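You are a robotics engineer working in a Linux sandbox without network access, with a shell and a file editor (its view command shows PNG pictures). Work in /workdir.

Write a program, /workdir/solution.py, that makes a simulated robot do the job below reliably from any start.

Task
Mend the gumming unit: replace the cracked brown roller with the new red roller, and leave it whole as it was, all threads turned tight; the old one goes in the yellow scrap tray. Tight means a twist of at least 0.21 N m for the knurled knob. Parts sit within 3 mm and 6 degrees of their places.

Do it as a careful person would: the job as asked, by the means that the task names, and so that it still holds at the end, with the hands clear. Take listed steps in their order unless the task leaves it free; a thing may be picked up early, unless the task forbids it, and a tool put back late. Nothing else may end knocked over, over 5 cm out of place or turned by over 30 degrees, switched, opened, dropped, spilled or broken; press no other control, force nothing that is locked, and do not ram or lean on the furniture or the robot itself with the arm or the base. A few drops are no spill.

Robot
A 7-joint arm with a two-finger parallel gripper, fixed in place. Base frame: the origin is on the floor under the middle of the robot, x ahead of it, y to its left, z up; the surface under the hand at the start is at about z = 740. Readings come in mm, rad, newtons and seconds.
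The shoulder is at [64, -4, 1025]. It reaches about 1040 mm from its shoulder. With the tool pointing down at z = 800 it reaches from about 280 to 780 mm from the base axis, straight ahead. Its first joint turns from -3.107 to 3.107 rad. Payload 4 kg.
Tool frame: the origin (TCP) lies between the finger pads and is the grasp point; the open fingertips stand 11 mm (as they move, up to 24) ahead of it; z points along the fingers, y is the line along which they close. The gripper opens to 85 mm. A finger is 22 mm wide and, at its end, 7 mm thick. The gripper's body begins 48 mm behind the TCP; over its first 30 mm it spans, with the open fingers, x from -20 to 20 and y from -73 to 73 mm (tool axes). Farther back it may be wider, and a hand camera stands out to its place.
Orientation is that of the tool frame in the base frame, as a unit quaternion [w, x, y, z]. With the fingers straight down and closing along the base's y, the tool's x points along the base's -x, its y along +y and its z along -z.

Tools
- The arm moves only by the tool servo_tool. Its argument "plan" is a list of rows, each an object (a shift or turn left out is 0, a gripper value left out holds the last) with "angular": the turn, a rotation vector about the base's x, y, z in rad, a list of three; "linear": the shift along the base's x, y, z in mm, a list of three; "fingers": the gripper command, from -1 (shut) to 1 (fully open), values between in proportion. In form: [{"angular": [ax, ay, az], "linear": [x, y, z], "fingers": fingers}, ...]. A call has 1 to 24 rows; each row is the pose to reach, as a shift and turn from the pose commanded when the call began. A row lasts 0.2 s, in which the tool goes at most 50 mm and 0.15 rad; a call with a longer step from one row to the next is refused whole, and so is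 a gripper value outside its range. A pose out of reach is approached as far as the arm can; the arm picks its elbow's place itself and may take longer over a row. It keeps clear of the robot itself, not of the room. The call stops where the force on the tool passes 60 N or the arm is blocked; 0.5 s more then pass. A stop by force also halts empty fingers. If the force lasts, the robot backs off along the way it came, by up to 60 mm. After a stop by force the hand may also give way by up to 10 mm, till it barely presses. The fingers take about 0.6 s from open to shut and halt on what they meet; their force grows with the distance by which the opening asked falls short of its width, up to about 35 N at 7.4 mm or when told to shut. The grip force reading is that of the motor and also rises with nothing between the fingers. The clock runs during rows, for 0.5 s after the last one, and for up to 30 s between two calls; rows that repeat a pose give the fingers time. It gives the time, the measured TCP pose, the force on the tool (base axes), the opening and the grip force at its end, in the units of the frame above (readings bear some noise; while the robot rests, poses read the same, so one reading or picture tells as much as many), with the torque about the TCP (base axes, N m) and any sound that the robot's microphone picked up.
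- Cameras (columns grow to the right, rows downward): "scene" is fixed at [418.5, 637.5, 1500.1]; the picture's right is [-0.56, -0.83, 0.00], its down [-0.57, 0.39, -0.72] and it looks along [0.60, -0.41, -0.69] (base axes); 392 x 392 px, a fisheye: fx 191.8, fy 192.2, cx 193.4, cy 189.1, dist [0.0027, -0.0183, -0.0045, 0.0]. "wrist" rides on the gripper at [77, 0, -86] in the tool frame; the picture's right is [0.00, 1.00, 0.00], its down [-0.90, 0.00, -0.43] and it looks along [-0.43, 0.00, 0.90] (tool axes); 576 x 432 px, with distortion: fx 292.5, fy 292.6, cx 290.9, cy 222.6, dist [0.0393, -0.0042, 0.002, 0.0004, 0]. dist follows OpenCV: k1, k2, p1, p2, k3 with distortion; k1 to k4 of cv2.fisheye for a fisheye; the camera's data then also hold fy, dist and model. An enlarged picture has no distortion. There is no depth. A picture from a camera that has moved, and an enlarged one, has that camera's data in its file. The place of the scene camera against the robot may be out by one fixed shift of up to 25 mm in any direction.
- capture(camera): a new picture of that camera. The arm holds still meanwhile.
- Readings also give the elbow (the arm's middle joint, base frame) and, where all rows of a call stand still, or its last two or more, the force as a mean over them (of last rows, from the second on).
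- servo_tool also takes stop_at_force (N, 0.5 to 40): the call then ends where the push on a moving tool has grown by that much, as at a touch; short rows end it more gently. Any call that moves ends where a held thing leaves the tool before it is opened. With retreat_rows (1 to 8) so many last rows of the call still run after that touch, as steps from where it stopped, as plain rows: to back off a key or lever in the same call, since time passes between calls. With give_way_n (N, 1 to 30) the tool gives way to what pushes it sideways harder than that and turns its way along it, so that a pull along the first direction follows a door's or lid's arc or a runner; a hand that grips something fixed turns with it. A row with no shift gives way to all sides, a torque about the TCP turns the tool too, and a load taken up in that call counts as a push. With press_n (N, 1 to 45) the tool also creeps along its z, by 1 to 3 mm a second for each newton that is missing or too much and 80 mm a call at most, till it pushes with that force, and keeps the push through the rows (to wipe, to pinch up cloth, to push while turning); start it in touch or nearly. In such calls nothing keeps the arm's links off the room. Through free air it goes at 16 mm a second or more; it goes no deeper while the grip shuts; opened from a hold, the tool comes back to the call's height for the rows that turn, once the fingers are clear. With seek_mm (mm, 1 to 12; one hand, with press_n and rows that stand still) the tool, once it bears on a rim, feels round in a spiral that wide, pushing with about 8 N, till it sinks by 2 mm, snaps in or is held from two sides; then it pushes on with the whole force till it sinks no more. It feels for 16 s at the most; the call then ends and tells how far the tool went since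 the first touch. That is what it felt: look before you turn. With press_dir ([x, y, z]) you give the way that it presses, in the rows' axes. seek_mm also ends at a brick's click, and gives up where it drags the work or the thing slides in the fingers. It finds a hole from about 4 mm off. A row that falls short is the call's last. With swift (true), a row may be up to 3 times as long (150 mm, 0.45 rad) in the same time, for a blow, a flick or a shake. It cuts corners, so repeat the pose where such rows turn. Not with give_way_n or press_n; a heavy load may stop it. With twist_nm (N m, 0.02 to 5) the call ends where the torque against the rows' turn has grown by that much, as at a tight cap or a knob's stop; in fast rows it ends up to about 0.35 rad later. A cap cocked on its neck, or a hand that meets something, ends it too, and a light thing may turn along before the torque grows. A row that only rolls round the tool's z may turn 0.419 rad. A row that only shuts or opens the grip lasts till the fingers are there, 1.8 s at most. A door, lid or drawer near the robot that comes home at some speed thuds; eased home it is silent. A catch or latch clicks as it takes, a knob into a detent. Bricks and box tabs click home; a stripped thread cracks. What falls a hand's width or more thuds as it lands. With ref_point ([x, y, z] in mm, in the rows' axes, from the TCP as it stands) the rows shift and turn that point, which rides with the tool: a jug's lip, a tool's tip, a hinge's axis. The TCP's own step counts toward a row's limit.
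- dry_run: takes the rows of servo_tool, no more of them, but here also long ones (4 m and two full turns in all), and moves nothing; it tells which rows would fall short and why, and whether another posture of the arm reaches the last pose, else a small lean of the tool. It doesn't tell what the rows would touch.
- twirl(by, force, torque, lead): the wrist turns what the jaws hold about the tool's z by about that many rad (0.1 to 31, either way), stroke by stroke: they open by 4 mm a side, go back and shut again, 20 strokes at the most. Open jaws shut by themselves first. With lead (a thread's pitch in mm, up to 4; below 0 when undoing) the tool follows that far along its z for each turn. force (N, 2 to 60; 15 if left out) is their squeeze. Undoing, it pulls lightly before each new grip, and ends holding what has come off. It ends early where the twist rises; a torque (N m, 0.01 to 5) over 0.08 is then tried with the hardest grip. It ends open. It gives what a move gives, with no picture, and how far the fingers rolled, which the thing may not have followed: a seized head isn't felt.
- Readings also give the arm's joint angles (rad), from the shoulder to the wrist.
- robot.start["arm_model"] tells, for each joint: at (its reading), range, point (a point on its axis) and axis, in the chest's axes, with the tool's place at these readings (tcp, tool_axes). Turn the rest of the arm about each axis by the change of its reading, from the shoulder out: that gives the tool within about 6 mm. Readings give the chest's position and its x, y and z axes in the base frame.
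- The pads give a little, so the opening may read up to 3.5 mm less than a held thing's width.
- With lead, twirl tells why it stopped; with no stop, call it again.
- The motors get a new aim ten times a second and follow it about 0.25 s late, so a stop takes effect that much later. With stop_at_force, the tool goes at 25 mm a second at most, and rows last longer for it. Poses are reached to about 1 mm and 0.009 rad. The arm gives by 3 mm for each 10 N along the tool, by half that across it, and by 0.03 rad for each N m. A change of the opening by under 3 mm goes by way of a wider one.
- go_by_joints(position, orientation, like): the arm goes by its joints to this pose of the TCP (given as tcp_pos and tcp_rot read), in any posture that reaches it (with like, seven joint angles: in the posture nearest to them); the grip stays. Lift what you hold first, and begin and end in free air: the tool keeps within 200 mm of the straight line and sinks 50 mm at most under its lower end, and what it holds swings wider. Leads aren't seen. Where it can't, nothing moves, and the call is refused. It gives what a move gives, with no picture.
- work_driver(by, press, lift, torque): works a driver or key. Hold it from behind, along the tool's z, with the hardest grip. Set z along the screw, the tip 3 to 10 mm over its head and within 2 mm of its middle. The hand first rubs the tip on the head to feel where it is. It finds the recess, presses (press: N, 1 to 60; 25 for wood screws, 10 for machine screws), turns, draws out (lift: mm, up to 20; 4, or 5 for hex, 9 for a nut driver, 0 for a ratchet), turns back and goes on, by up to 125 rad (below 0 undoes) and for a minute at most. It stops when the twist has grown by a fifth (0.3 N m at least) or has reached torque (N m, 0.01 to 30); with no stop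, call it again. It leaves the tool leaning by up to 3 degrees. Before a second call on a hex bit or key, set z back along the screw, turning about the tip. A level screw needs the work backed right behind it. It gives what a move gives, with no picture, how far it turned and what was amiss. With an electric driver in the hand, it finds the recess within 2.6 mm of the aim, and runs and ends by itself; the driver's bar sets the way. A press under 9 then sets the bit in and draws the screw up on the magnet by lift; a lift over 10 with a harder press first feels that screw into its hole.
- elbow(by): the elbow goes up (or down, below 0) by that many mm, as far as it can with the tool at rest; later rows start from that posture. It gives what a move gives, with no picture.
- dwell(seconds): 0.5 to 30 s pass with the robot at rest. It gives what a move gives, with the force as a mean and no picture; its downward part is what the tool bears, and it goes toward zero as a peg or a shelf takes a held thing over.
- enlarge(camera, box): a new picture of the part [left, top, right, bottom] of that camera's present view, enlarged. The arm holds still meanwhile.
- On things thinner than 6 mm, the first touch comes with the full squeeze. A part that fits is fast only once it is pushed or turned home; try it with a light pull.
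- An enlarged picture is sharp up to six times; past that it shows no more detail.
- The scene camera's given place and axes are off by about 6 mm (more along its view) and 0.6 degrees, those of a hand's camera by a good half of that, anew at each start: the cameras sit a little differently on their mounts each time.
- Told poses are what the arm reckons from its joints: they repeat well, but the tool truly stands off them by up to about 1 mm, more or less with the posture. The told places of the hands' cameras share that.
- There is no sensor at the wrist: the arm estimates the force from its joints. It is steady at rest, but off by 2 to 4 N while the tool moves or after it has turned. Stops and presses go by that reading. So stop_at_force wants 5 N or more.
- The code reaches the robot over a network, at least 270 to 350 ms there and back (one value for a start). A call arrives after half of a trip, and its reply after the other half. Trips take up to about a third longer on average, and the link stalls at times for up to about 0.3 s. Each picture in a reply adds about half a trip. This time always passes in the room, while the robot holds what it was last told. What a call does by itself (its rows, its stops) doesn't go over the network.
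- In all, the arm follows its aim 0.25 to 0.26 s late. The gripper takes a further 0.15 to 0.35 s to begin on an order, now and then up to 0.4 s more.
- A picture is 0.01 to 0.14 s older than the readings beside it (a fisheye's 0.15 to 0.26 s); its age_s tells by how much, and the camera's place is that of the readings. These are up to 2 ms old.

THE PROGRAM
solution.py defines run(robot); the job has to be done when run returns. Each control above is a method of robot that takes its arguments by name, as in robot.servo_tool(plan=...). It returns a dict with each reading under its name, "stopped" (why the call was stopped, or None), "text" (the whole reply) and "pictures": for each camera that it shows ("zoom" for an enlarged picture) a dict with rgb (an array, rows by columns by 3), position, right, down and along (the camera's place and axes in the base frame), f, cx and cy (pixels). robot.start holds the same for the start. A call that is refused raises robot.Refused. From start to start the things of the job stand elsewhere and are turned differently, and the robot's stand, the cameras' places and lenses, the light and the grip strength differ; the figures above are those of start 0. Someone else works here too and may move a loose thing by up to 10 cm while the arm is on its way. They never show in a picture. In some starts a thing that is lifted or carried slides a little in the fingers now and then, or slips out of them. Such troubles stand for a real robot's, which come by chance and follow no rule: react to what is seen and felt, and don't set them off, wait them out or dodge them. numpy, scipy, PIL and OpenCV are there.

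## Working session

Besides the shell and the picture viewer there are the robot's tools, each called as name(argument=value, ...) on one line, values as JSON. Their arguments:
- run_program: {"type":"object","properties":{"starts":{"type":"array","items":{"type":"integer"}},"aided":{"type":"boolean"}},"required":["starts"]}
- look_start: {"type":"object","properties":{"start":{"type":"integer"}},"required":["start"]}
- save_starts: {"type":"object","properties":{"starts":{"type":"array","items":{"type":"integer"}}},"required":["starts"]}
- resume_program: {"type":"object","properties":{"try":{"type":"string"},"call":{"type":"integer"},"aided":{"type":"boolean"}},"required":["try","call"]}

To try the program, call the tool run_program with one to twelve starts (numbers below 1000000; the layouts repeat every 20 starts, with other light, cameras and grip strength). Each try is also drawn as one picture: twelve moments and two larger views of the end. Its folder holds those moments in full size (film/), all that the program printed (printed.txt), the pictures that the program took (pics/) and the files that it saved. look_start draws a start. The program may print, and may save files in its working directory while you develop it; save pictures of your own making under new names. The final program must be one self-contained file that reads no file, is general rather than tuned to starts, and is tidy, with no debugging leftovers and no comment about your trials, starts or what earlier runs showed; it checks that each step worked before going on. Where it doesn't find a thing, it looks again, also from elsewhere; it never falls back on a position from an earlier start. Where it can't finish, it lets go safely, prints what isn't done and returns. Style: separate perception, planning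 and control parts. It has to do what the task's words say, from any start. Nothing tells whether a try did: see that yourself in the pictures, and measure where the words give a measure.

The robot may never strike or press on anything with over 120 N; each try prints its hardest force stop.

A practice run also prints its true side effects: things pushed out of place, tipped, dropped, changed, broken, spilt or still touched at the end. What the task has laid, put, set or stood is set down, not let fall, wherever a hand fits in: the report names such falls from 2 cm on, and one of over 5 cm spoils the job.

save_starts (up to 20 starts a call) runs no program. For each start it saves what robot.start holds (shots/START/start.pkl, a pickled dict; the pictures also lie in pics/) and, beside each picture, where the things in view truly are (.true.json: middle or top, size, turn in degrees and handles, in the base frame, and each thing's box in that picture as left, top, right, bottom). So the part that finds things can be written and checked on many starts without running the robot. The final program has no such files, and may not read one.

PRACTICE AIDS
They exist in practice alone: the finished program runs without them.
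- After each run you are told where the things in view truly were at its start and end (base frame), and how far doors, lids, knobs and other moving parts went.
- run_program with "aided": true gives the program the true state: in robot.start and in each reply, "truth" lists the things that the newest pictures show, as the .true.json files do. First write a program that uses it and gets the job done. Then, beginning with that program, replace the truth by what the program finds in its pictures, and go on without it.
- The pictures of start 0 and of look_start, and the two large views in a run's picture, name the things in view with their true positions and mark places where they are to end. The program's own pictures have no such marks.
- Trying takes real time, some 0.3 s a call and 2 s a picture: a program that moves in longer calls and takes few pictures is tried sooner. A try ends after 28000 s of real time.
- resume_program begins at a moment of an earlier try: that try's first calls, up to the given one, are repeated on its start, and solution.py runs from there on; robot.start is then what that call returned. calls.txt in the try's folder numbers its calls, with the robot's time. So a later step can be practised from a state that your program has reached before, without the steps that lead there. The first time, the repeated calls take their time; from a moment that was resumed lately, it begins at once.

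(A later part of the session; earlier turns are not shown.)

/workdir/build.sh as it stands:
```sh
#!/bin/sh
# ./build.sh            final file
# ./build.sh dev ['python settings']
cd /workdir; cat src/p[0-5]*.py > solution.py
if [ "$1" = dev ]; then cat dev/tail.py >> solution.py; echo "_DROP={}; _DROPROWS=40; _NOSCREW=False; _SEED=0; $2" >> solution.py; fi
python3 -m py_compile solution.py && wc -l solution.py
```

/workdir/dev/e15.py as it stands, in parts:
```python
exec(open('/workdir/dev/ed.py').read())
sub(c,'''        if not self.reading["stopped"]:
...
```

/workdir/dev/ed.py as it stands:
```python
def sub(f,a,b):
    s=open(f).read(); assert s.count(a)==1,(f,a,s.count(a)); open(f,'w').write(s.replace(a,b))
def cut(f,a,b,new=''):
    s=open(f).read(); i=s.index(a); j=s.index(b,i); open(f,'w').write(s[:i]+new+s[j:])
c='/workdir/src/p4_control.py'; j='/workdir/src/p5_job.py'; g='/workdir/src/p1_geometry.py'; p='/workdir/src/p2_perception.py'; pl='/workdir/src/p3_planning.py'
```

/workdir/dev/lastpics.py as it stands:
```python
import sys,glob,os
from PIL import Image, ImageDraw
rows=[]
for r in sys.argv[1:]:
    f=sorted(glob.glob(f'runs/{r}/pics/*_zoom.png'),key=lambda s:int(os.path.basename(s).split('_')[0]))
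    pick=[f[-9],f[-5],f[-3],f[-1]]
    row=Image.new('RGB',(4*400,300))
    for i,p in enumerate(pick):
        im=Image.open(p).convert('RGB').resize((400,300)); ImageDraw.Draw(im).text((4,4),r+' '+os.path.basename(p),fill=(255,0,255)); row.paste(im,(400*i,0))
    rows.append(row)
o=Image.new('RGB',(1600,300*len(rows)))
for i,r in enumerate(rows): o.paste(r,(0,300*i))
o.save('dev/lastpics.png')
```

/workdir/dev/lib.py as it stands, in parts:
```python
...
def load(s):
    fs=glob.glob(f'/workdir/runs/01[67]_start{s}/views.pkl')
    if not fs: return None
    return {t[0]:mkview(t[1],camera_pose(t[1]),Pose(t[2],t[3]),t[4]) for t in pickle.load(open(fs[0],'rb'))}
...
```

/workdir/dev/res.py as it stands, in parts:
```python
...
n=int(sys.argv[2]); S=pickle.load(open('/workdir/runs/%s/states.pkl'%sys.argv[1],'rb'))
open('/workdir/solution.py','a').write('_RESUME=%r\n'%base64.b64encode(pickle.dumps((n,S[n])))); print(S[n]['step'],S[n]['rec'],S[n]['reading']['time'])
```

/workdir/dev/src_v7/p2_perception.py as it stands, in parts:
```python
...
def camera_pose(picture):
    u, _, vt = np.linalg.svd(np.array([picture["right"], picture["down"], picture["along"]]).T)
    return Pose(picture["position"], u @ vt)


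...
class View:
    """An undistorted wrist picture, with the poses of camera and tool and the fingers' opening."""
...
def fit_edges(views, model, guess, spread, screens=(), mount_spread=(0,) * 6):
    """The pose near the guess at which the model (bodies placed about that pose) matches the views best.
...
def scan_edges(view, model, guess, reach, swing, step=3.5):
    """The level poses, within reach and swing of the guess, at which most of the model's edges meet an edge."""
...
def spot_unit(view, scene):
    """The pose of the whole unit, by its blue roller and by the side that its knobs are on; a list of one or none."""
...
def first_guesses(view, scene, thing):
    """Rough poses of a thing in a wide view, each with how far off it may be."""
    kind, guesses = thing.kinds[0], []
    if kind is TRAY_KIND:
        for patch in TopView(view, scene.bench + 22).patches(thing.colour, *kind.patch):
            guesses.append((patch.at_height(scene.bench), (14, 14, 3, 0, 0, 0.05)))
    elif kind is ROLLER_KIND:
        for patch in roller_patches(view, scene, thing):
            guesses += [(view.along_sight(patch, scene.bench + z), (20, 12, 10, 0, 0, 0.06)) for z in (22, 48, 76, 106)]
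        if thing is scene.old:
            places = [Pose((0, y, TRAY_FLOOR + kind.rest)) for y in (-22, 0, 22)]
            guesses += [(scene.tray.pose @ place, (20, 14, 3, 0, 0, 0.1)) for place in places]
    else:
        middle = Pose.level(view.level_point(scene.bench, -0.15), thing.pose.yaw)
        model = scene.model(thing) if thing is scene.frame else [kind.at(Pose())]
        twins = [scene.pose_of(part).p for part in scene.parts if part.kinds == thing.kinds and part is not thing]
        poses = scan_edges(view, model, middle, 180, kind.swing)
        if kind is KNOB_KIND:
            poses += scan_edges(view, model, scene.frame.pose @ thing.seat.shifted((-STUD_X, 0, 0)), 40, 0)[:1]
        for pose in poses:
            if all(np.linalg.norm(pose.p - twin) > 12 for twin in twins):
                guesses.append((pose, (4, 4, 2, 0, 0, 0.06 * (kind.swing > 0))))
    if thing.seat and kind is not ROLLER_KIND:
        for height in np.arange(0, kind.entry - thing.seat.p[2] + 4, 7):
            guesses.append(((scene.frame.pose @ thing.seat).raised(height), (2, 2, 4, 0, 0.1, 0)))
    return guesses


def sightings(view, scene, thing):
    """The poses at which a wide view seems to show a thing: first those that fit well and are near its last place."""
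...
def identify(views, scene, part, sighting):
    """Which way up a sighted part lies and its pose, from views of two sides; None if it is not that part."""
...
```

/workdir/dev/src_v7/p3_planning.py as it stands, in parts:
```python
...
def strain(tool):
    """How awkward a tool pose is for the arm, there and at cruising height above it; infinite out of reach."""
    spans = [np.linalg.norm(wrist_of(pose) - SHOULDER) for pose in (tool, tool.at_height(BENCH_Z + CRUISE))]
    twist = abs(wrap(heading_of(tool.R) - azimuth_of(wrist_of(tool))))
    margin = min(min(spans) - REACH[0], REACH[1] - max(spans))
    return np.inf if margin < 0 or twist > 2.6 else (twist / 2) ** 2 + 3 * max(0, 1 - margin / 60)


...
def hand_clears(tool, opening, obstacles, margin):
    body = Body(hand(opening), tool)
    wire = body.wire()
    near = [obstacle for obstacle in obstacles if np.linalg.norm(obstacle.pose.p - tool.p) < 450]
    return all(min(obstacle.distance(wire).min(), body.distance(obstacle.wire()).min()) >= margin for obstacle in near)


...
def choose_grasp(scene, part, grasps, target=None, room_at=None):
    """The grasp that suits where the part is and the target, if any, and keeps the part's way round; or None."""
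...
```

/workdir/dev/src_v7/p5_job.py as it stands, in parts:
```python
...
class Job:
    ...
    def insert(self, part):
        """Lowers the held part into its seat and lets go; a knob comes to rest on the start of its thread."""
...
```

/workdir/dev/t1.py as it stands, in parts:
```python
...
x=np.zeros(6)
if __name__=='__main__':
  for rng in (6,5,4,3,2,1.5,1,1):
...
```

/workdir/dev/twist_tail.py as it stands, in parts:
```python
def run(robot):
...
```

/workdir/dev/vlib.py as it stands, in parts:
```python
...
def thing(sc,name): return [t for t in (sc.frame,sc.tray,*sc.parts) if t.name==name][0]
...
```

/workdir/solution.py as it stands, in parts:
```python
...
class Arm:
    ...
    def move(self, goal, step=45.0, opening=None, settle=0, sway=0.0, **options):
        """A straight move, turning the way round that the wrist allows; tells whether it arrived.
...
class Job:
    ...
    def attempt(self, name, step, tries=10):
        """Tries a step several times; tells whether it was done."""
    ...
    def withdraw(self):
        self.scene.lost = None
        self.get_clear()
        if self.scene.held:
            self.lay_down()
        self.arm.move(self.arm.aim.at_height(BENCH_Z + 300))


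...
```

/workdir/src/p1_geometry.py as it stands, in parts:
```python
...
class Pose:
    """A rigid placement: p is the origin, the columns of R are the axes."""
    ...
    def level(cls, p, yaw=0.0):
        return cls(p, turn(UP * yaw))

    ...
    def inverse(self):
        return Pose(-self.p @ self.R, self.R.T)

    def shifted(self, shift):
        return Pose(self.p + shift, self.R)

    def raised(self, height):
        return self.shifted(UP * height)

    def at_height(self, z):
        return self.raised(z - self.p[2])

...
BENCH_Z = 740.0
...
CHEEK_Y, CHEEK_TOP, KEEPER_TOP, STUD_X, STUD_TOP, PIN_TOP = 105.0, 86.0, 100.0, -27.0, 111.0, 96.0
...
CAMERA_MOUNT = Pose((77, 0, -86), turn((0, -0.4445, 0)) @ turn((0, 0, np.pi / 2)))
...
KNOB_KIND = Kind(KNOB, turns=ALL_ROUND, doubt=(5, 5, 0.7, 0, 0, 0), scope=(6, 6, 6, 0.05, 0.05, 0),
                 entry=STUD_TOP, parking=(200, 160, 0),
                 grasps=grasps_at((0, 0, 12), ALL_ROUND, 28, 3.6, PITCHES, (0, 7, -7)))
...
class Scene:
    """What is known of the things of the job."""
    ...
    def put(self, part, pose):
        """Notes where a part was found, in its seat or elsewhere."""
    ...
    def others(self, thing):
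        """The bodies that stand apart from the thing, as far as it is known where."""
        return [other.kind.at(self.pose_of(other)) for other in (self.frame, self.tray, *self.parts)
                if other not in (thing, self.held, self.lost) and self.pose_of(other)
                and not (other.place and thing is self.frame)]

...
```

View /workdir/dev/m616.png

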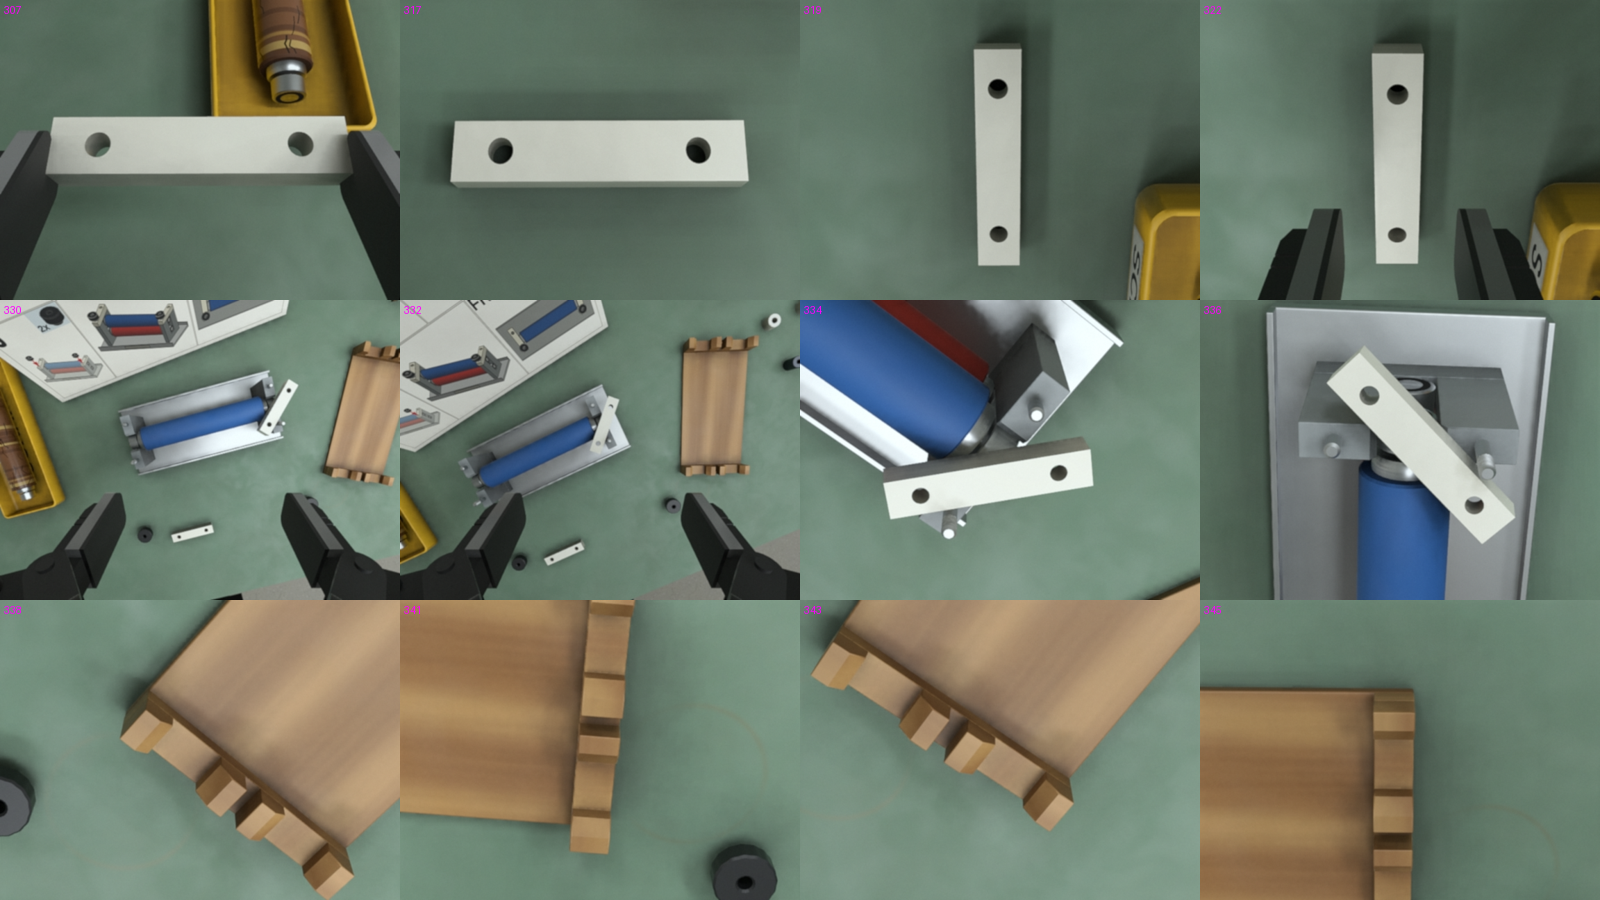

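```bash
cd /workdir && python3 - <<'E'
exec(open('/workdir/dev/ed.py').read())
sub(p,"""        if kind is KNOB_KIND:
            poses += scan_edges(view, model, scene.frame.pose @ thing.seat.shifted((-STUD_X, 0, 0)), 40, 0)[:1]
""","""        if thing.seat:
            on_cheek = scene.frame.pose @ Pose(thing.seat.p * (0, 1, 1))
            poses += scan_edges(view, model, on_cheek, 40, kind.swing)[:2 if kind.swing else 1]
""")
E
cat src/p[0-5]*.py > dev/cand.py
cat > dev/t34.py <<'E'
import sys,json,time; sys.path.insert(0,'/workdir/dev')
from cand import *
from PIL import Image
np.set_printoptions(precision=2,suppress=True,linewidth=200)
R='/workdir/runs/057_start616/pics/'
def view(n,err=Pose(),opening=85):
    d=json.load(open(R+'%03d_zoom.json'%n)); d['rgb']=np.array(Image.open(R+'%03d_zoom.png'%n).convert('RGB'))
    told=camera_pose(d); return View(d,told@err,told@CAMERA_MOUNT.inverse(),opening)
sc=Scene()
sc.frame.pose=spot_unit(view(5),sc)[0]; print(sc.frame.pose.p,sc.frame.pose.yaw)
views=[view(n) for n in (8,10,13,15,18)]
model,pose,error=sc.model(sc.frame),sc.frame.pose.at_height(BENCH_Z),Pose()
for share in (1,0.3):
    fit=fit_edges(views,model,pose,share*np.array((9,9,0.8,0,0,0.02)),mount_spread=share*np.array((5,5,10,0.012,0.012,0.012)))
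    pose,error=fit.pose,error@fit.mount_shift
    for v in views: v.camera=v.camera@fit.mount_shift
print(fit.support,pose.p,pose.yaw,error.p)
sc.frame.pose,sc.bench=pose,pose.p[2]
sc.tray.pose=Pose.level((640,200,740),0)
sc.old.place=None; sc.old.pose=Pose.level((641,200,762),0); sc.new.place=sc.new.seat
for t,ps in zip(sc.keepers+sc.knobs,[((382,-69,740),np.pi/2),((575,-230,740),0),((402,20,740),0),((381,-300,740),0)]):
    t.place=None; t.pose=Pose.level(*ps)
k=sc.keepers[1]; sc.lost=k
import pickle
if __name__=='__main__':
    for n in (330,332,351,353):
        t=time.time(); s=sightings(view(n,error),sc,k); print(n,round(time.time()-t,1),[(x.p.round(),round(np.degrees(x.yaw))) for x in s[:4]])
    s=sightings(view(332,error),sc,k)[0]
    f=identify([view(334,error),view(336,error)],sc,k,s); print(f and (k.kinds.index(f[0]),f[1].p,np.degrees(f[1].yaw),f[1].tilt))
    k.kind=f[0]; sc.put(k,f[1]); sc.lost=None; print(k.place)
    g=choose_grasp(sc,k,k.kind.grasps,sc.frame.pose@k.seat); print(g and (g.pose.p,g.cost,g in k.kind.plain_grasps,g.pose.tilt))
    obst=sc.others(k)
    for g in k.kind.grasps:
        tool=k.pose@g.pose
        print(g.pose.p.round(1),round(g.cost,2),round(strain(tool),2),[hand_clears(tool.raised(h),g.opening,obst,2) for h in (0,22,58)])
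    pickle.dump((error.p,error.R,pose.p,pose.R),open('/workdir/dev/c616.pkl','wb'))
E
python3 dev/t34.py
```

```text
[ 580.96 -138.1   750.33] 1.1483578108624622e-06
0.8508261551076195 [ 581.43 -139.46  740.13] 0.0001238949017475495 [-0.9  -0.24  9.4 ]
330 8.8 [(array([ 579., -285.,  742.]), -41), (array([ 576., -247.,  824.]), -43), (array([ 754., -216.,  739.]), -85), (array([ 762., -129.,  737.]), -15)]
332 7.1 [(array([ 577., -247.,  825.]), -45), (array([ 405., -419.,  739.]), 64), (array([ 428., -370.,  739.]), 66)]
351 7.4 []
353 7.4 [(array([ 576., -247.,  827.]), -42)]
(0, array([ 575.4 , -246.02,  826.57]), np.float64(-44.692172753170404), np.float64(0.11123424826566887))
None
(array([ 0.  ,  0.  , 31.95]), 0.0, True, np.float64(3.141592653589793))
[ 0.   0.  31.9] 0.0 0.02 [True, True, True]
[-0.  -0.  31.9] 0.0 inf [True, True, True]
[ 0.   0.  27.4] 1.0 0.02 [False, True, True]
[25.   0.  27.4] 2.67 0.02 [False, True, True]
[-25.    0.   27.4] 2.67 0.03 [False, True, True]
[-8.3  0.  29.7] 3.45 0.04 [False, True, True]
[16.7  0.  29.7] 5.12 0.03 [False, True, True]
[-33.3   0.   29.7] 5.12 0.04 [False, True, True]
[ 8.3  0.  29.7] 3.45 inf [True, True, True]
[33.3  0.  29.7] 5.12 inf [False, True, True]
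[-16.7   0.   29.7] 5.12 1.94 [False, True, True]
[ 0.  -7.8 32.3] 2.8 0.01 [True, True, True]
[25.  -7.8 32.3] 4.47 0.0 [True, True, True]
[-25.   -7.8  32.3] 4.47 0.01 [False, True, True]
[ 0.   7.8 32.3] 2.8 0.05 [False, True, True]
[25.   7.8 32.3] 4.47 0.98 [False, True, True]
[-25.    7.8  32.3] 4.47 0.06 [False, True, True]
[-0.  -0.  27.4] 1.0 inf [False, True, True]
[-25.    0.   27.4] 2.67 inf [False, True, True]
[25.  -0.  27.4] 2.67 inf [False, True, True]
[ 8.3 -0.  29.7] 3.45 inf [True, True, True]
[-16.7  -0.   29.7] 5.12 inf [False, True, True]
[33.3 -0.  29.7] 5.12 inf [False, True, True]
[-8.3 -0.  29.7] 3.45 inf [False, True, True]
[-33.3   0.   29.7] 5.12 inf [False, True, True]
[16.7 -0.  29.7] 5.12 inf [False, True, True]
[ 0.   7.8 32.3] 2.8 inf [False, True, True]
[-25.    7.8  32.3] 4.47 inf [False, True, True]
[25.   7.8 32.3] 4.47 inf [False, True, True]
[-0.  -7.8 32.3] 2.8 inf [True, True, True]
[-25.   -7.8  32.3] 4.47 inf [False, True, True]
[25.  -7.8 32.3] 4.47 inf [True, True, True]
```

```bash
cd /workdir && cat dev/twist_tail.py; python3 - <<'E'
import glob,os
f=sorted(int(os.path.basename(s).split('_')[0]) for s in glob.glob('/workdir/runs/057_start616/pics/*_zoom.png'))
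e=[l.split() for l in open('/workdir/runs/057_start616/calls.txt') if 'enlarge' in l]
print(len(f),len(e)); i=f.index(330); print(e[i-1],e[i],e[i+1])
E
sed -n 300,325p runs/057_start616/calls.txt
```

```text
def run(robot):
    arm=Arm(robot); seen={}
    def knobs():
        out=[]
        for cam in ('wrist','scene'):
            out+=[t for t in robot.capture(camera=cam).get('truth',[]) if t['name']=='knurled knob']
        return out
    def yaw(c):
        ks=[k for k in knobs() if np.linalg.norm(np.array(k['centre'])-c)<10]
        return ks[0]['yaw'] if ks else None
    cs=[]
    def note():
        for k in knobs():
            if all(np.linalg.norm(np.array(k['centre'])-c)>20 for c in cs): cs.append(np.array(k['centre']))
    note(); arm.travel(viewpoint(cs[0],450,azimuth_of(cs[0]),0.2),85); note()
    for c in cs:
        tool=Pose(c+UP*(KNOB_KIND.grasps[0].pose.p[2]-9),stance(azimuth_of(c)+0.5))
        arm.travel(tool.raised(40),42); y0=yaw(c); arm.fly(tool,step=10)
        def sweep(n,d):
            M=[]
            for _ in range(n):
                arm.move(arm.aim.turned(d),settle=3); M.append(-arm.reading['moment'][2]*np.sign(d))
            return np.round(M,2).tolist()
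        free=sweep(4,-0.04); arm.grip(0); load=sweep(8,-0.04); g=arm.reading['grasp_force']; y1=yaw(c)
        arm.grip(42); free2=sweep(4,0.04); arm.grip(0); undo=sweep(8,0.04); y2=yaw(c)
        print('knob',c,'grip',g,'\n tighten: free',free,'held',load,'knob turned',y0,'->',y1,'\n undo: free',free2,'held',undo,'->',y2)
        arm.grip(42); arm.rise()
184 184
['292', '976.3', 's', 'enlarge'] ['300', '991.1', 's', 'enlarge'] ['302', '993.7', 's', 'enlarge']
300 991.1 s enlarge
301 993.4 s servo_tool
302 993.7 s enlarge
303 1002.7 s servo_tool
304 1003.0 s enlarge
305 1007.5 s servo_tool
306 1007.9 s enlarge
307 1012.4 s servo_tool
308 1012.7 s enlarge
309 1017.2 s servo_tool
310 1017.5 s enlarge
311 1022.4 s servo_tool
312 1022.7 s enlarge
313 1027.2 s servo_tool
314 1027.5 s enlarge
315 1032.2 s servo_tool
316 1032.5 s enlarge
317 1040.9 s servo_tool
318 1041.2 s enlarge
319 1045.8 s servo_tool
320 1046.0 s enlarge
321 1051.5 s servo_tool
322 1051.8 s enlarge
323 1056.3 s servo_tool
324 1056.6 s enlarge
325 1061.2 s servo_tool
```

```bash
cd /workdir && ./build.sh dev "" && python3 - <<'E'
import pickle
e_p,e_R,f_p,f_R=pickle.load(open('/workdir/dev/c616.pkl','rb'))
tw=open('/workdir/dev/twist_tail.py').read().replace('def run(robot):','def _twist(robot):')
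s=f'''
{tw}
def _run0(robot):
    r=robot.dwell(seconds=0.5); r['pictures']=robot.capture(camera='wrist')['pictures']; robot.start=r
    j=Job(robot); sc=j.scene
    j.eyes.mount_error=Pose(np.array({e_p.tolist()}),np.array({e_R.tolist()}))
    sc.frame.pose=Pose(np.array({f_p.tolist()}),np.array({f_R.tolist()})); sc.bench=sc.frame.pose.p[2]
    sc.tray.pose=Pose.level((641,200,740),0)
    sc.old.place=None; sc.old.pose=Pose.level((642,200,762),0); sc.new.place=sc.new.seat
    for t,ps in zip(sc.keepers+sc.knobs,[((383,-69,740),np.pi/2),((575,-230,740),0),((403,20,740),0),((382,-300,740),0)]):
        t.place=None; t.pose=Pose.level(*ps)
    sc.lost=sc.keepers[1]
    steps=j.steps(); steps=steps[[n for n,_ in steps].index('fit the right keeper'):]
    j.attempt('recover',j.recover)
    while steps and j.attempt(*steps[0]): steps.pop(0)
    j.attempt('withdraw',j.withdraw,tries=2); print('left:',[n for n,_ in steps])
    robot.start=robot.dwell(seconds=0.5); _twist(robot)
'''
open('/workdir/solution.py','a').write(s)
E
python3 -m py_compile solution.py
```

```text
1896 solution.py
```

resume_program(try="057_start616", call=299, aided=true)

```text
start 616: the program ran to its end; ended at 1741 s after 219 calls; force stops 0; side effects: none; picture: runs/058_start616/film.png
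truly, at the start (base frame, mm): red roller middle [524.0, -414.0, 764.0], turned 120.0 degrees; blue roller middle [580.0, -140.0, 814.0], turned -90.0 degrees; bearing keeper middle [580.0, -35.0, 833.0], turned -90.0 degrees; bearing keeper middle [580.0, -245.0, 833.0], turned -90.0 degrees; knurled knob middle [553.0, -35.0, 849.0], turned -90.0 degrees; knurled knob middle [553.0, -245.0, 849.0], turned -90.0 degrees; cracked brown roller middle [580.0, -140.0, 778.0], turned -90.0 degrees; scrap top [640.0, 200.0, 744.0], turned -90.0 degrees; roller cradle middle [514.0, -438.0, 755.0], turned -24.0 degrees
truly, at the end (base frame, mm): red roller middle [580.0, -140.0, 778.0], turned 90.0 degrees; blue roller middle [580.0, -140.0, 814.0], turned -90.0 degrees; bearing keeper middle [579.0, -35.0, 833.0], turned -90.0 degrees; bearing keeper middle [580.0, -245.0, 833.0], turned -90.0 degrees; knurled knob middle [553.0, -35.0, 849.0], turned 56.0 degrees; knurled knob middle [553.0, -245.0, 849.0], turned 107.0 degrees; cracked brown roller middle [641.0, 200.0, 762.0], turned 0.0 degrees; scrap top [640.0, 200.0, 744.0], turned -90.0 degrees; roller frame middle [580.0, -140.0, 796.0], turned -90.0 degrees; roller cradle middle [515.0, -438.0, 755.0], turned -24.0 degrees; roller leaflet middle [799.0, -108.0, 873.0], turned -84.0 degrees; back stop middle [720.0, -530.0, 780.0], turned 90.0 degrees; pin block middle [720.0, -590.0, 759.0], turned -90.0 degrees
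fit the left keeper: it slipped out of the fingers
left: []
knob [553. -35. 849.] grip 47.7 
 tighten: free [0.06, 0.1, 0.02, 0.01] held [-0.2, 0.15, 0.32, 0.56, 0.66, 0.45, 0.59, 0.47] knob turned 45.0 -> 39.0 
 undo: free [0.01, 0.01, 0.03, 0.02] held [0.16, 0.15, 0.36, 0.35, 0.42, 0.13, 0.02, 0.18] -> 56.0
knob [ 553. -245.  849.] grip 48.0 
 tighten: free [-0.03, -0.05, -0.02, -0.05] held [0.33, 0.31, 0.33, 0.48, 0.54, 0.39, 0.43, 0.43] knob turned 106.0 -> 94.0 
 undo: free [-0.02, -0.05, 0.02, 0.02] held [0.26, 0.27, 0.24, 0.31, 0.28, 0.27, 0.29, 0.26] -> 107.0
```

```bash
cd /workdir && python3 - <<'E'
exec(open('/workdir/dev/ed.py').read())
sub(j,"self.arm.move(self.arm.aim.at_height(BENCH_Z + 300))","self.arm.move(self.arm.aim.at_height(max(self.arm.aim.p[2], BENCH_Z + 300)))")
E
./build.sh && cp solution.py dev/final_v4.py && cp -r src dev/src_v8 && diff dev/final_v3.py solution.py; awk 'length>120' solution.py | wc -l; grep -n "open(\|truth\|pickle" solution.py
```

```text
1801 solution.py
783,784c783,785
<         if kind is KNOB_KIND:
<             poses += scan_edges(view, model, scene.frame.pose @ thing.seat.shifted((-STUD_X, 0, 0)), 40, 0)[:1]
---
>         if thing.seat:
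>             on_cheek = scene.frame.pose @ Pose(thing.seat.p * (0, 1, 1))
>             poses += scan_edges(view, model, on_cheek, 40, kind.swing)[:2 if kind.swing else 1]
1791c1792
<         self.arm.move(self.arm.aim.at_height(BENCH_Z + 300))
---
>         self.arm.move(self.arm.aim.at_height(max(self.arm.aim.p[2], BENCH_Z + 300)))
0
```

run_program(starts=[727,728,729,730,731,732,733,734,735,736])

```text
start 727: the program ran to its end; ended at 1390 s after 330 calls; force stops 0; side effects: none; picture: runs/059_start727/film.png
truly, at the start (base frame, mm): red roller middle [526.0, -358.0, 764.0], turned -65.0 degrees; blue roller middle [530.0, -90.0, 814.0], turned -90.0 degrees; bearing keeper middle [530.0, 15.0, 833.0], turned -90.0 degrees; bearing keeper middle [530.0, -195.0, 833.0], turned -90.0 degrees; knurled knob middle [503.0, 15.0, 849.0], turned -90.0 degrees; knurled knob middle [503.0, -195.0, 849.0], turned -90.0 degrees; cracked brown roller middle [530.0, -90.0, 778.0], turned -90.0 degrees; scrap top [590.0, 250.0, 744.0], turned -90.0 degrees; punch die middle [480.0, -540.0, 750.0], turned 90.0 degrees; roller cradle middle [580.0, -360.0, 755.0], turned 0.0 degrees; punch die middle [480.0, -600.0, 750.0], turned 90.0 degrees; spacer middle [560.0, -530.0, 747.0], turned 90.0 degrees; roller frame middle [530.0, -90.0, 796.0], turned -90.0 degrees
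truly, at the end (base frame, mm): red roller middle [530.0, -89.0, 778.0], turned -90.0 degrees; blue roller middle [530.0, -89.0, 814.0], turned -90.0 degrees; bearing keeper middle [529.0, 15.0, 833.0], turned -90.0 degrees; bearing keeper middle [530.0, -194.0, 833.0], turned -90.0 degrees; knurled knob middle [503.0, 15.0, 849.0], turned 60.0 degrees; knurled knob middle [503.0, -195.0, 849.0], turned 104.0 degrees; cracked brown roller middle [590.0, 252.0, 762.0], turned 0.0 degrees; scrap top [590.0, 250.0, 744.0], turned -90.0 degrees; yellow scrap tray middle [590.0, 250.0, 755.0], turned -90.0 degrees; roller leaflet middle [834.0, -33.0, 873.0], turned -88.0 degrees; roller frame middle [530.0, -90.0, 796.0], turned -90.0 degrees
The unit is mended.

start 728: the program ran to its end; ended at 1389 s after 310 calls; force stops 0; side effects: none; picture: runs/059_start728/film.png
truly, at the start (base frame, mm): red roller middle [606.0, -340.0, 764.0], turned 93.0 degrees; blue roller middle [580.0, -40.0, 814.0], turned -90.0 degrees; bearing keeper middle [580.0, 65.0, 833.0], turned -90.0 degrees; bearing keeper middle [580.0, -145.0, 833.0], turned -90.0 degrees; knurled knob middle [553.0, 65.0, 849.0], turned -90.0 degrees; knurled knob middle [553.0, -145.0, 849.0], turned -90.0 degrees; cracked brown roller middle [580.0, -40.0, 778.0], turned -90.0 degrees; scrap top [640.0, 300.0, 744.0], turned -90.0 degrees; roller frame middle [580.0, -40.0, 796.0], turned -90.0 degrees; yellow scrap tray middle [640.0, 300.0, 755.0], turned -90.0 degrees
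truly, at the end (base frame, mm): red roller middle [580.0, -40.0, 778.0], turned 90.0 degrees; blue roller middle [580.0, -40.0, 814.0], turned -90.0 degrees; bearing keeper middle [580.0, 65.0, 833.0], turned -90.0 degrees; bearing keeper middle [580.0, -145.0, 833.0], turned -90.0 degrees; knurled knob middle [553.0, 65.0, 849.0], turned 44.0 degrees; knurled knob middle [553.0, -145.0, 849.0], turned 102.0 degrees; cracked brown roller middle [641.0, 300.0, 762.0], turned 0.0 degrees; scrap top [641.0, 300.0, 744.0], turned -90.0 degrees; yellow scrap tray middle [641.0, 300.0, 755.0], turned -90.0 degrees; roller leaflet middle [853.0, -14.0, 873.0], turned -86.0 degrees; roller frame middle [580.0, -40.0, 796.0], turned -90.0 degrees
The unit is mended.

start 729: the program ran to its end; ended at 1475 s after 360 calls; force stops 0; side effects: none; picture: runs/059_start729/film.png
truly, at the start (base frame, mm): red roller middle [609.0, -268.0, 764.0], turned 78.0 degrees; blue roller middle [630.0, 10.0, 814.0], turned -90.0 degrees; bearing keeper middle [630.0, 115.0, 833.0], turned -90.0 degrees; bearing keeper middle [630.0, -95.0, 833.0], turned -90.0 degrees; knurled knob middle [603.0, 115.0, 849.0], turned -90.0 degrees; knurled knob middle [603.0, -95.0, 849.0], turned -90.0 degrees; cracked brown roller middle [630.0, 10.0, 778.0], turned -90.0 degrees; scrap top [690.0, 350.0, 744.0], turned -90.0 degrees
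truly, at the end (base frame, mm): red roller middle [630.0, 10.0, 778.0], turned 90.0 degrees; blue roller middle [630.0, 11.0, 814.0], turned -90.0 degrees; bearing keeper middle [630.0, 116.0, 833.0], turned -90.0 degrees; bearing keeper middle [630.0, -94.0, 833.0], turned -90.0 degrees; knurled knob middle [603.0, 115.0, 849.0], turned 43.0 degrees; cracked brown roller middle [690.0, 351.0, 762.0], turned 0.0 degrees; scrap top [690.0, 350.0, 744.0], turned -90.0 degrees; yellow scrap tray middle [690.0, 350.0, 755.0], turned -90.0 degrees; roller frame middle [630.0, 10.0, 796.0], turned -90.0 degrees; roller leaflet middle [898.0, 49.0, 873.0], turned -84.0 degrees
fit the red roller: the fingers met something on the way down
The unit is mended.

start 730: the program ran to its end; ended at 1503 s after 353 calls; force stops 0; side effects: none; picture: runs/059_start730/film.png
truly, at the start (base frame, mm): red roller middle [640.0, -198.0, 758.0], turned -3.0 degrees; blue roller middle [630.0, -40.0, 814.0], turned -90.0 degrees; bearing keeper middle [630.0, 65.0, 833.0], turned -90.0 degrees; bearing keeper middle [630.0, -145.0, 833.0], turned -90.0 degrees; knurled knob middle [603.0, 65.0, 849.0], turned -90.0 degrees; knurled knob middle [603.0, -145.0, 849.0], turned -90.0 degrees; cracked brown roller middle [630.0, -40.0, 778.0], turned -90.0 degrees; scrap top [638.0, 163.0, 744.0], turned -90.0 degrees; roller frame middle [630.0, -40.0, 796.0], turned -90.0 degrees; yellow scrap tray middle [638.0, 163.0, 755.0], turned -90.0 degrees
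truly, at the end (base frame, mm): red roller middle [630.0, -40.0, 778.0], turned -90.0 degrees; blue roller middle [630.0, -41.0, 814.0], turned -90.0 degrees; bearing keeper middle [630.0, 65.0, 833.0], turned -90.0 degrees; bearing keeper middle [630.0, -145.0, 833.0], turned -90.0 degrees; knurled knob middle [603.0, 65.0, 849.0], turned 40.0 degrees; knurled knob middle [603.0, -145.0, 849.0], turned -127.0 degrees; cracked brown roller middle [640.0, 164.0, 762.0], turned -1.0 degrees; scrap top [639.0, 163.0, 744.0], turned -90.0 degrees; yellow scrap tray middle [639.0, 163.0, 755.0], turned -90.0 degrees; roller frame middle [630.0, -40.0, 796.0], turned -90.0 degrees; roller leaflet middle [926.0, -91.0, 873.0], turned -94.0 degrees
The unit is mended.

start 731: the program ran to its end; ended at 1382 s after 316 calls; force stops 0; side effects: none; picture: runs/059_start731/film.png
truly, at the start (base frame, mm): red roller middle [582.0, -449.0, 767.0], turned -5.0 degrees; blue roller middle [630.0, -140.0, 814.0], turned -90.0 degrees; bearing keeper middle [630.0, -35.0, 833.0], turned -90.0 degrees; bearing keeper middle [630.0, -245.0, 833.0], turned -90.0 degrees; knurled knob middle [603.0, -35.0, 849.0], turned -90.0 degrees; knurled knob middle [603.0, -245.0, 849.0], turned -90.0 degrees; cracked brown roller middle [630.0, -140.0, 778.0], turned -90.0 degrees; scrap top [690.0, 200.0, 744.0], turned -90.0 degrees; roller frame middle [630.0, -140.0, 796.0], turned -90.0 degrees
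truly, at the end (base frame, mm): red roller middle [630.0, -141.0, 778.0], turned -90.0 degrees; blue roller middle [630.0, -141.0, 814.0], turned -90.0 degrees; bearing keeper middle [630.0, -35.0, 833.0], turned -89.0 degrees; bearing keeper middle [630.0, -245.0, 833.0], turned -90.0 degrees; knurled knob middle [603.0, -35.0, 849.0], turned 53.0 degrees; knurled knob middle [603.0, -245.0, 849.0], turned 105.0 degrees; cracked brown roller middle [690.0, 199.0, 762.0], turned 0.0 degrees; scrap top [691.0, 200.0, 744.0], turned -90.0 degrees; yellow scrap tray middle [691.0, 200.0, 755.0], turned -90.0 degrees; roller frame middle [630.0, -140.0, 796.0], turned -90.0 degrees
The unit is mended.

start 732: the program ran to its end; ended at 1355 s after 314 calls; force stops 0; side effects: none; picture: runs/059_start732/film.png
truly, at the start (base frame, mm): red roller middle [575.0, -381.0, 764.0], turned -18.0 degrees; blue roller middle [530.0, -140.0, 814.0], turned -90.0 degrees; bearing keeper middle [530.0, -35.0, 833.0], turned -90.0 degrees; bearing keeper middle [530.0, -245.0, 833.0], turned -90.0 degrees; knurled knob middle [503.0, -35.0, 849.0], turned -90.0 degrees; knurled knob middle [503.0, -245.0, 849.0], turned -90.0 degrees; cracked brown roller middle [530.0, -140.0, 778.0], turned -90.0 degrees; scrap top [590.0, 200.0, 744.0], turned -90.0 degrees
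truly, at the end (base frame, mm): red roller middle [530.0, -140.0, 778.0], turned -90.0 degrees; blue roller middle [530.0, -140.0, 814.0], turned -90.0 degrees; bearing keeper middle [530.0, -35.0, 833.0], turned -90.0 degrees; bearing keeper middle [530.0, -244.0, 833.0], turned -90.0 degrees; knurled knob middle [503.0, -35.0, 849.0], turned 45.0 degrees; knurled knob middle [503.0, -245.0, 849.0], turned 98.0 degrees; cracked brown roller middle [590.0, 201.0, 762.0], turned 180.0 degrees; scrap top [590.0, 200.0, 744.0], turned -90.0 degrees; yellow scrap tray middle [590.0, 200.0, 755.0], turned -90.0 degrees; roller frame middle [530.0, -140.0, 796.0], turned -90.0 degrees; roller leaflet middle [848.0, -163.0, 873.0], turned -88.0 degrees
The unit is mended.

start 733: the program ran to its end; ended at 1425 s after 320 calls; force stops 0; side effects: none; picture: runs/059_start733/film.png
truly, at the start (base frame, mm): red roller middle [731.0, 158.0, 767.0], turned 39.0 degrees; blue roller middle [544.0, 417.0, 814.0], turned -45.0 degrees; bearing keeper middle [470.0, 491.0, 833.0], turned -45.0 degrees; bearing keeper middle [619.0, 343.0, 833.0], turned -45.0 degrees; knurled knob middle [451.0, 472.0, 849.0], turned -45.0 degrees; knurled knob middle [600.0, 324.0, 849.0], turned -45.0 degrees; cracked brown roller middle [544.0, 417.0, 778.0], turned -45.0 degrees; scrap top [346.0, 700.0, 744.0], turned -45.0 degrees
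truly, at the end (base frame, mm): red roller middle [545.0, 417.0, 778.0], turned 135.0 degrees; blue roller middle [545.0, 417.0, 814.0], turned -45.0 degrees; bearing keeper middle [470.0, 492.0, 833.0], turned -45.0 degrees; bearing keeper middle [618.0, 343.0, 833.0], turned -46.0 degrees; knurled knob middle [451.0, 472.0, 849.0], turned 104.0 degrees; knurled knob middle [600.0, 324.0, 849.0], turned -83.0 degrees; cracked brown roller middle [346.0, 701.0, 762.0], turned -135.0 degrees; scrap top [346.0, 700.0, 744.0], turned -45.0 degrees; yellow scrap tray middle [346.0, 700.0, 755.0], turned -45.0 degrees; roller frame middle [544.0, 417.0, 796.0], turned -45.0 degrees
The unit is mended.

start 734: the program ran to its end; ended at 1483 s after 365 calls; force stops 0; side effects: none; picture: runs/059_start734/film.png
truly, at the start (base frame, mm): red roller middle [604.0, -345.0, 767.0], turned 12.0 degrees; blue roller middle [580.0, -40.0, 814.0], turned -90.0 degrees; bearing keeper middle [580.0, 65.0, 833.0], turned -90.0 degrees; bearing keeper middle [580.0, -145.0, 833.0], turned -90.0 degrees; knurled knob middle [553.0, 65.0, 849.0], turned -90.0 degrees; knurled knob middle [553.0, -145.0, 849.0], turned -90.0 degrees; cracked brown roller middle [580.0, -40.0, 778.0], turned -90.0 degrees; scrap top [640.0, 300.0, 744.0], turned -90.0 degrees; roller frame middle [580.0, -40.0, 796.0], turned -90.0 degrees
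truly, at the end (base frame, mm): red roller middle [580.0, -39.0, 778.0], turned 90.0 degrees; blue roller middle [580.0, -39.0, 814.0], turned -90.0 degrees; bearing keeper middle [580.0, 66.0, 833.0], turned -90.0 degrees; bearing keeper middle [580.0, -144.0, 833.0], turned -90.0 degrees; knurled knob middle [553.0, 65.0, 849.0], turned 43.0 degrees; cracked brown roller middle [640.0, 301.0, 762.0], turned 0.0 degrees; scrap top [641.0, 300.0, 744.0], turned -90.0 degrees; yellow scrap tray middle [641.0, 300.0, 755.0], turned -90.0 degrees; roller leaflet middle [795.0, 8.0, 873.0], turned -89.0 degrees; roller frame middle [580.0, -40.0, 796.0], turned -90.0 degrees
fit the blue roller: it slipped out of the fingers
The unit is mended.

start 735: the program ran to its end; ended at 1369 s after 316 calls; force stops 0; side effects: none; picture: runs/059_start735/film.png
truly, at the start (base frame, mm): red roller middle [564.0, -410.0, 764.0], turned -99.0 degrees; blue roller middle [530.0, -140.0, 814.0], turned -90.0 degrees; bearing keeper middle [530.0, -35.0, 833.0], turned -90.0 degrees; bearing keeper middle [530.0, -245.0, 833.0], turned -90.0 degrees; knurled knob middle [503.0, -35.0, 849.0], turned -90.0 degrees; knurled knob middle [503.0, -245.0, 849.0], turned -90.0 degrees; cracked brown roller middle [530.0, -140.0, 778.0], turned -90.0 degrees; scrap top [590.0, 200.0, 744.0], turned -90.0 degrees; yellow scrap tray middle [590.0, 200.0, 755.0], turned -90.0 degrees; roller frame middle [530.0, -140.0, 796.0], turned -90.0 degrees
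truly, at the end (base frame, mm): red roller middle [530.0, -141.0, 778.0], turned -90.0 degrees; blue roller middle [530.0, -141.0, 814.0], turned -90.0 degrees; bearing keeper middle [530.0, -34.0, 833.0], turned -90.0 degrees; bearing keeper middle [530.0, -245.0, 833.0], turned -89.0 degrees; knurled knob middle [503.0, -35.0, 849.0], turned 46.0 degrees; knurled knob middle [503.0, -245.0, 849.0], turned 89.0 degrees; cracked brown roller middle [592.0, 199.0, 762.0], turned 180.0 degrees; scrap top [590.0, 200.0, 744.0], turned -90.0 degrees; yellow scrap tray middle [590.0, 200.0, 755.0], turned -90.0 degrees; roller frame middle [530.0, -140.0, 796.0], turned -90.0 degrees; roller leaflet middle [849.0, -155.0, 873.0], turned -82.0 degrees
The unit is mended.

start 736: the program ran to its end; ended at 1653 s after 433 calls; force stops 0; side effects: none; picture: runs/059_start736/film.png
truly, at the start (base frame, mm): red roller middle [524.0, -414.0, 764.0], turned 120.0 degrees; blue roller middle [580.0, -140.0, 814.0], turned -90.0 degrees; bearing keeper middle [580.0, -35.0, 833.0], turned -90.0 degrees; bearing keeper middle [580.0, -245.0, 833.0], turned -90.0 degrees; knurled knob middle [553.0, -35.0, 849.0], turned -90.0 degrees; knurled knob middle [553.0, -245.0, 849.0], turned -90.0 degrees; cracked brown roller middle [580.0, -140.0, 778.0], turned -90.0 degrees; scrap top [640.0, 200.0, 744.0], turned -90.0 degrees; yellow scrap tray middle [640.0, 200.0, 755.0], turned -90.0 degrees
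truly, at the end (base frame, mm): red roller middle [579.0, -140.0, 778.0], turned 90.0 degrees; blue roller middle [580.0, -140.0, 814.0], turned -90.0 degrees; bearing keeper middle [580.0, -35.0, 833.0], turned -90.0 degrees; bearing keeper middle [579.0, -245.0, 833.0], turned -90.0 degrees; knurled knob middle [553.0, -35.0, 849.0], turned 49.0 degrees; knurled knob middle [553.0, -245.0, 849.0], turned 99.0 degrees; cracked brown roller middle [641.0, 200.0, 762.0], turned 0.0 degrees; scrap top [641.0, 200.0, 744.0], turned -90.0 degrees; yellow scrap tray middle [641.0, 200.0, 755.0], turned -90.0 degrees; roller leaflet middle [799.0, -108.0, 873.0], turned -84.0 degrees; roller frame middle [580.0, -140.0, 796.0], turned -90.0 degrees
fit the blue roller: it slipped out of the fingers
fit the left keeper: it slipped out of the fingers
fit the left keeper: it slipped out of the fingers
The unit is mended.
```

```bash
cd /workdir && python3 dev/lastpics.py 059_start729 059_start734 059_start736 && cmp solution.py runs/059_start736/solution.py && cmp solution.py dev/final_v4.py && echo identical; grep -c "#" solution.py; grep -n -i "start [0-9]\|trial run\|debug\|TODO\|print(" solution.py
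```

```text
identical
65
1783:                print(f"{name}: {trouble}")
1801:    print("Not done: " + "; ".join(name for name, _ in steps) if steps else "The unit is mended.")
```

View /workdir/dev/lastpics.png

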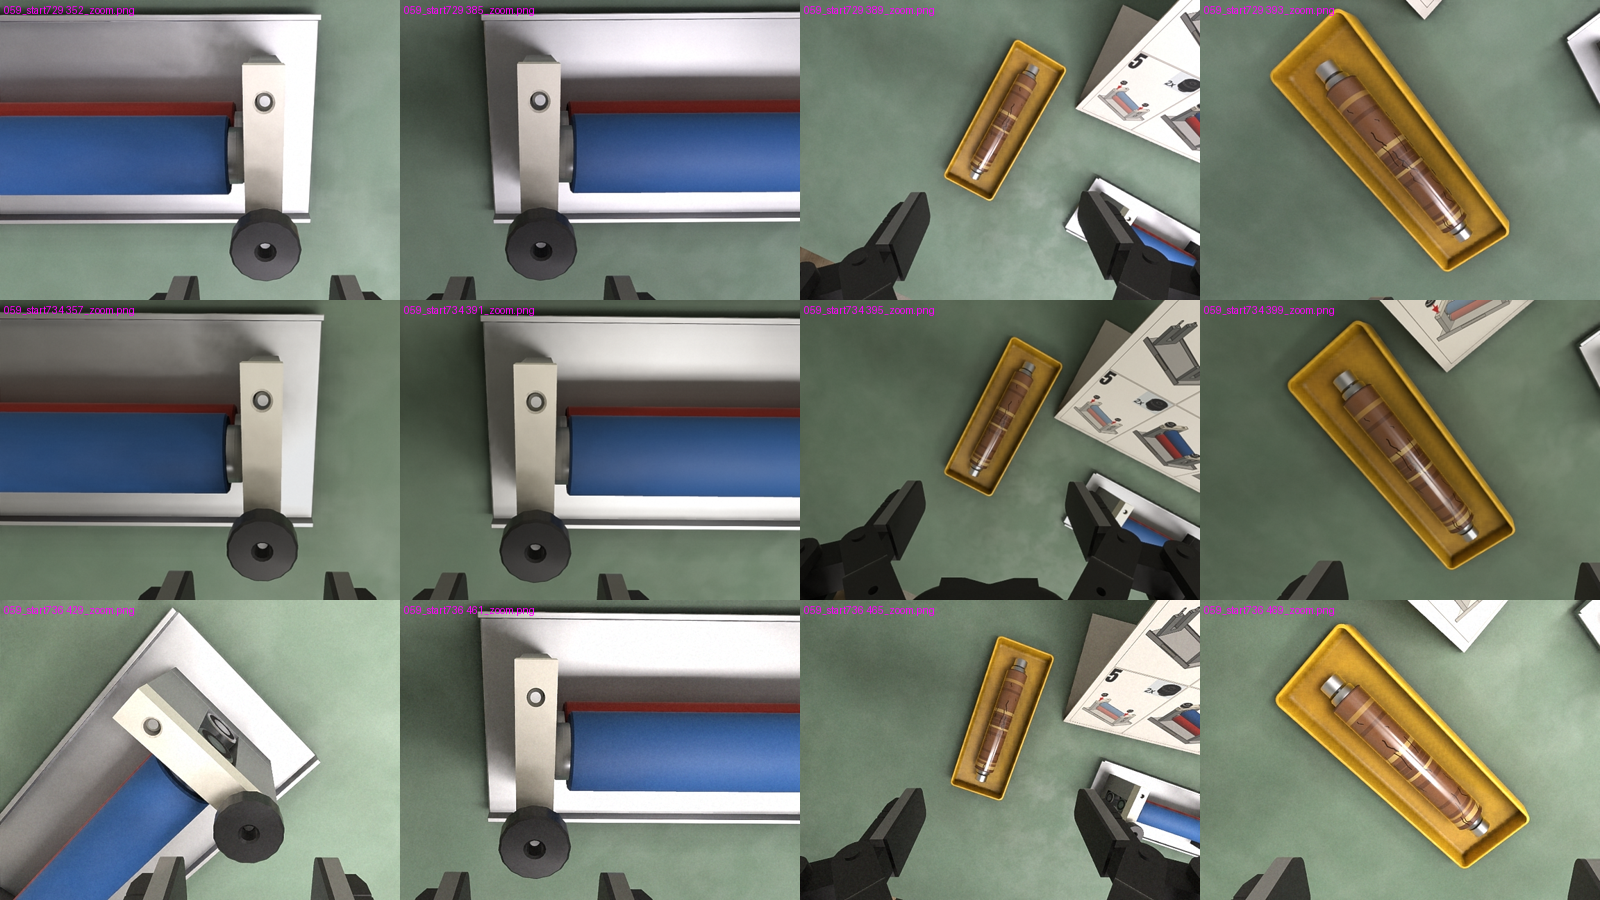

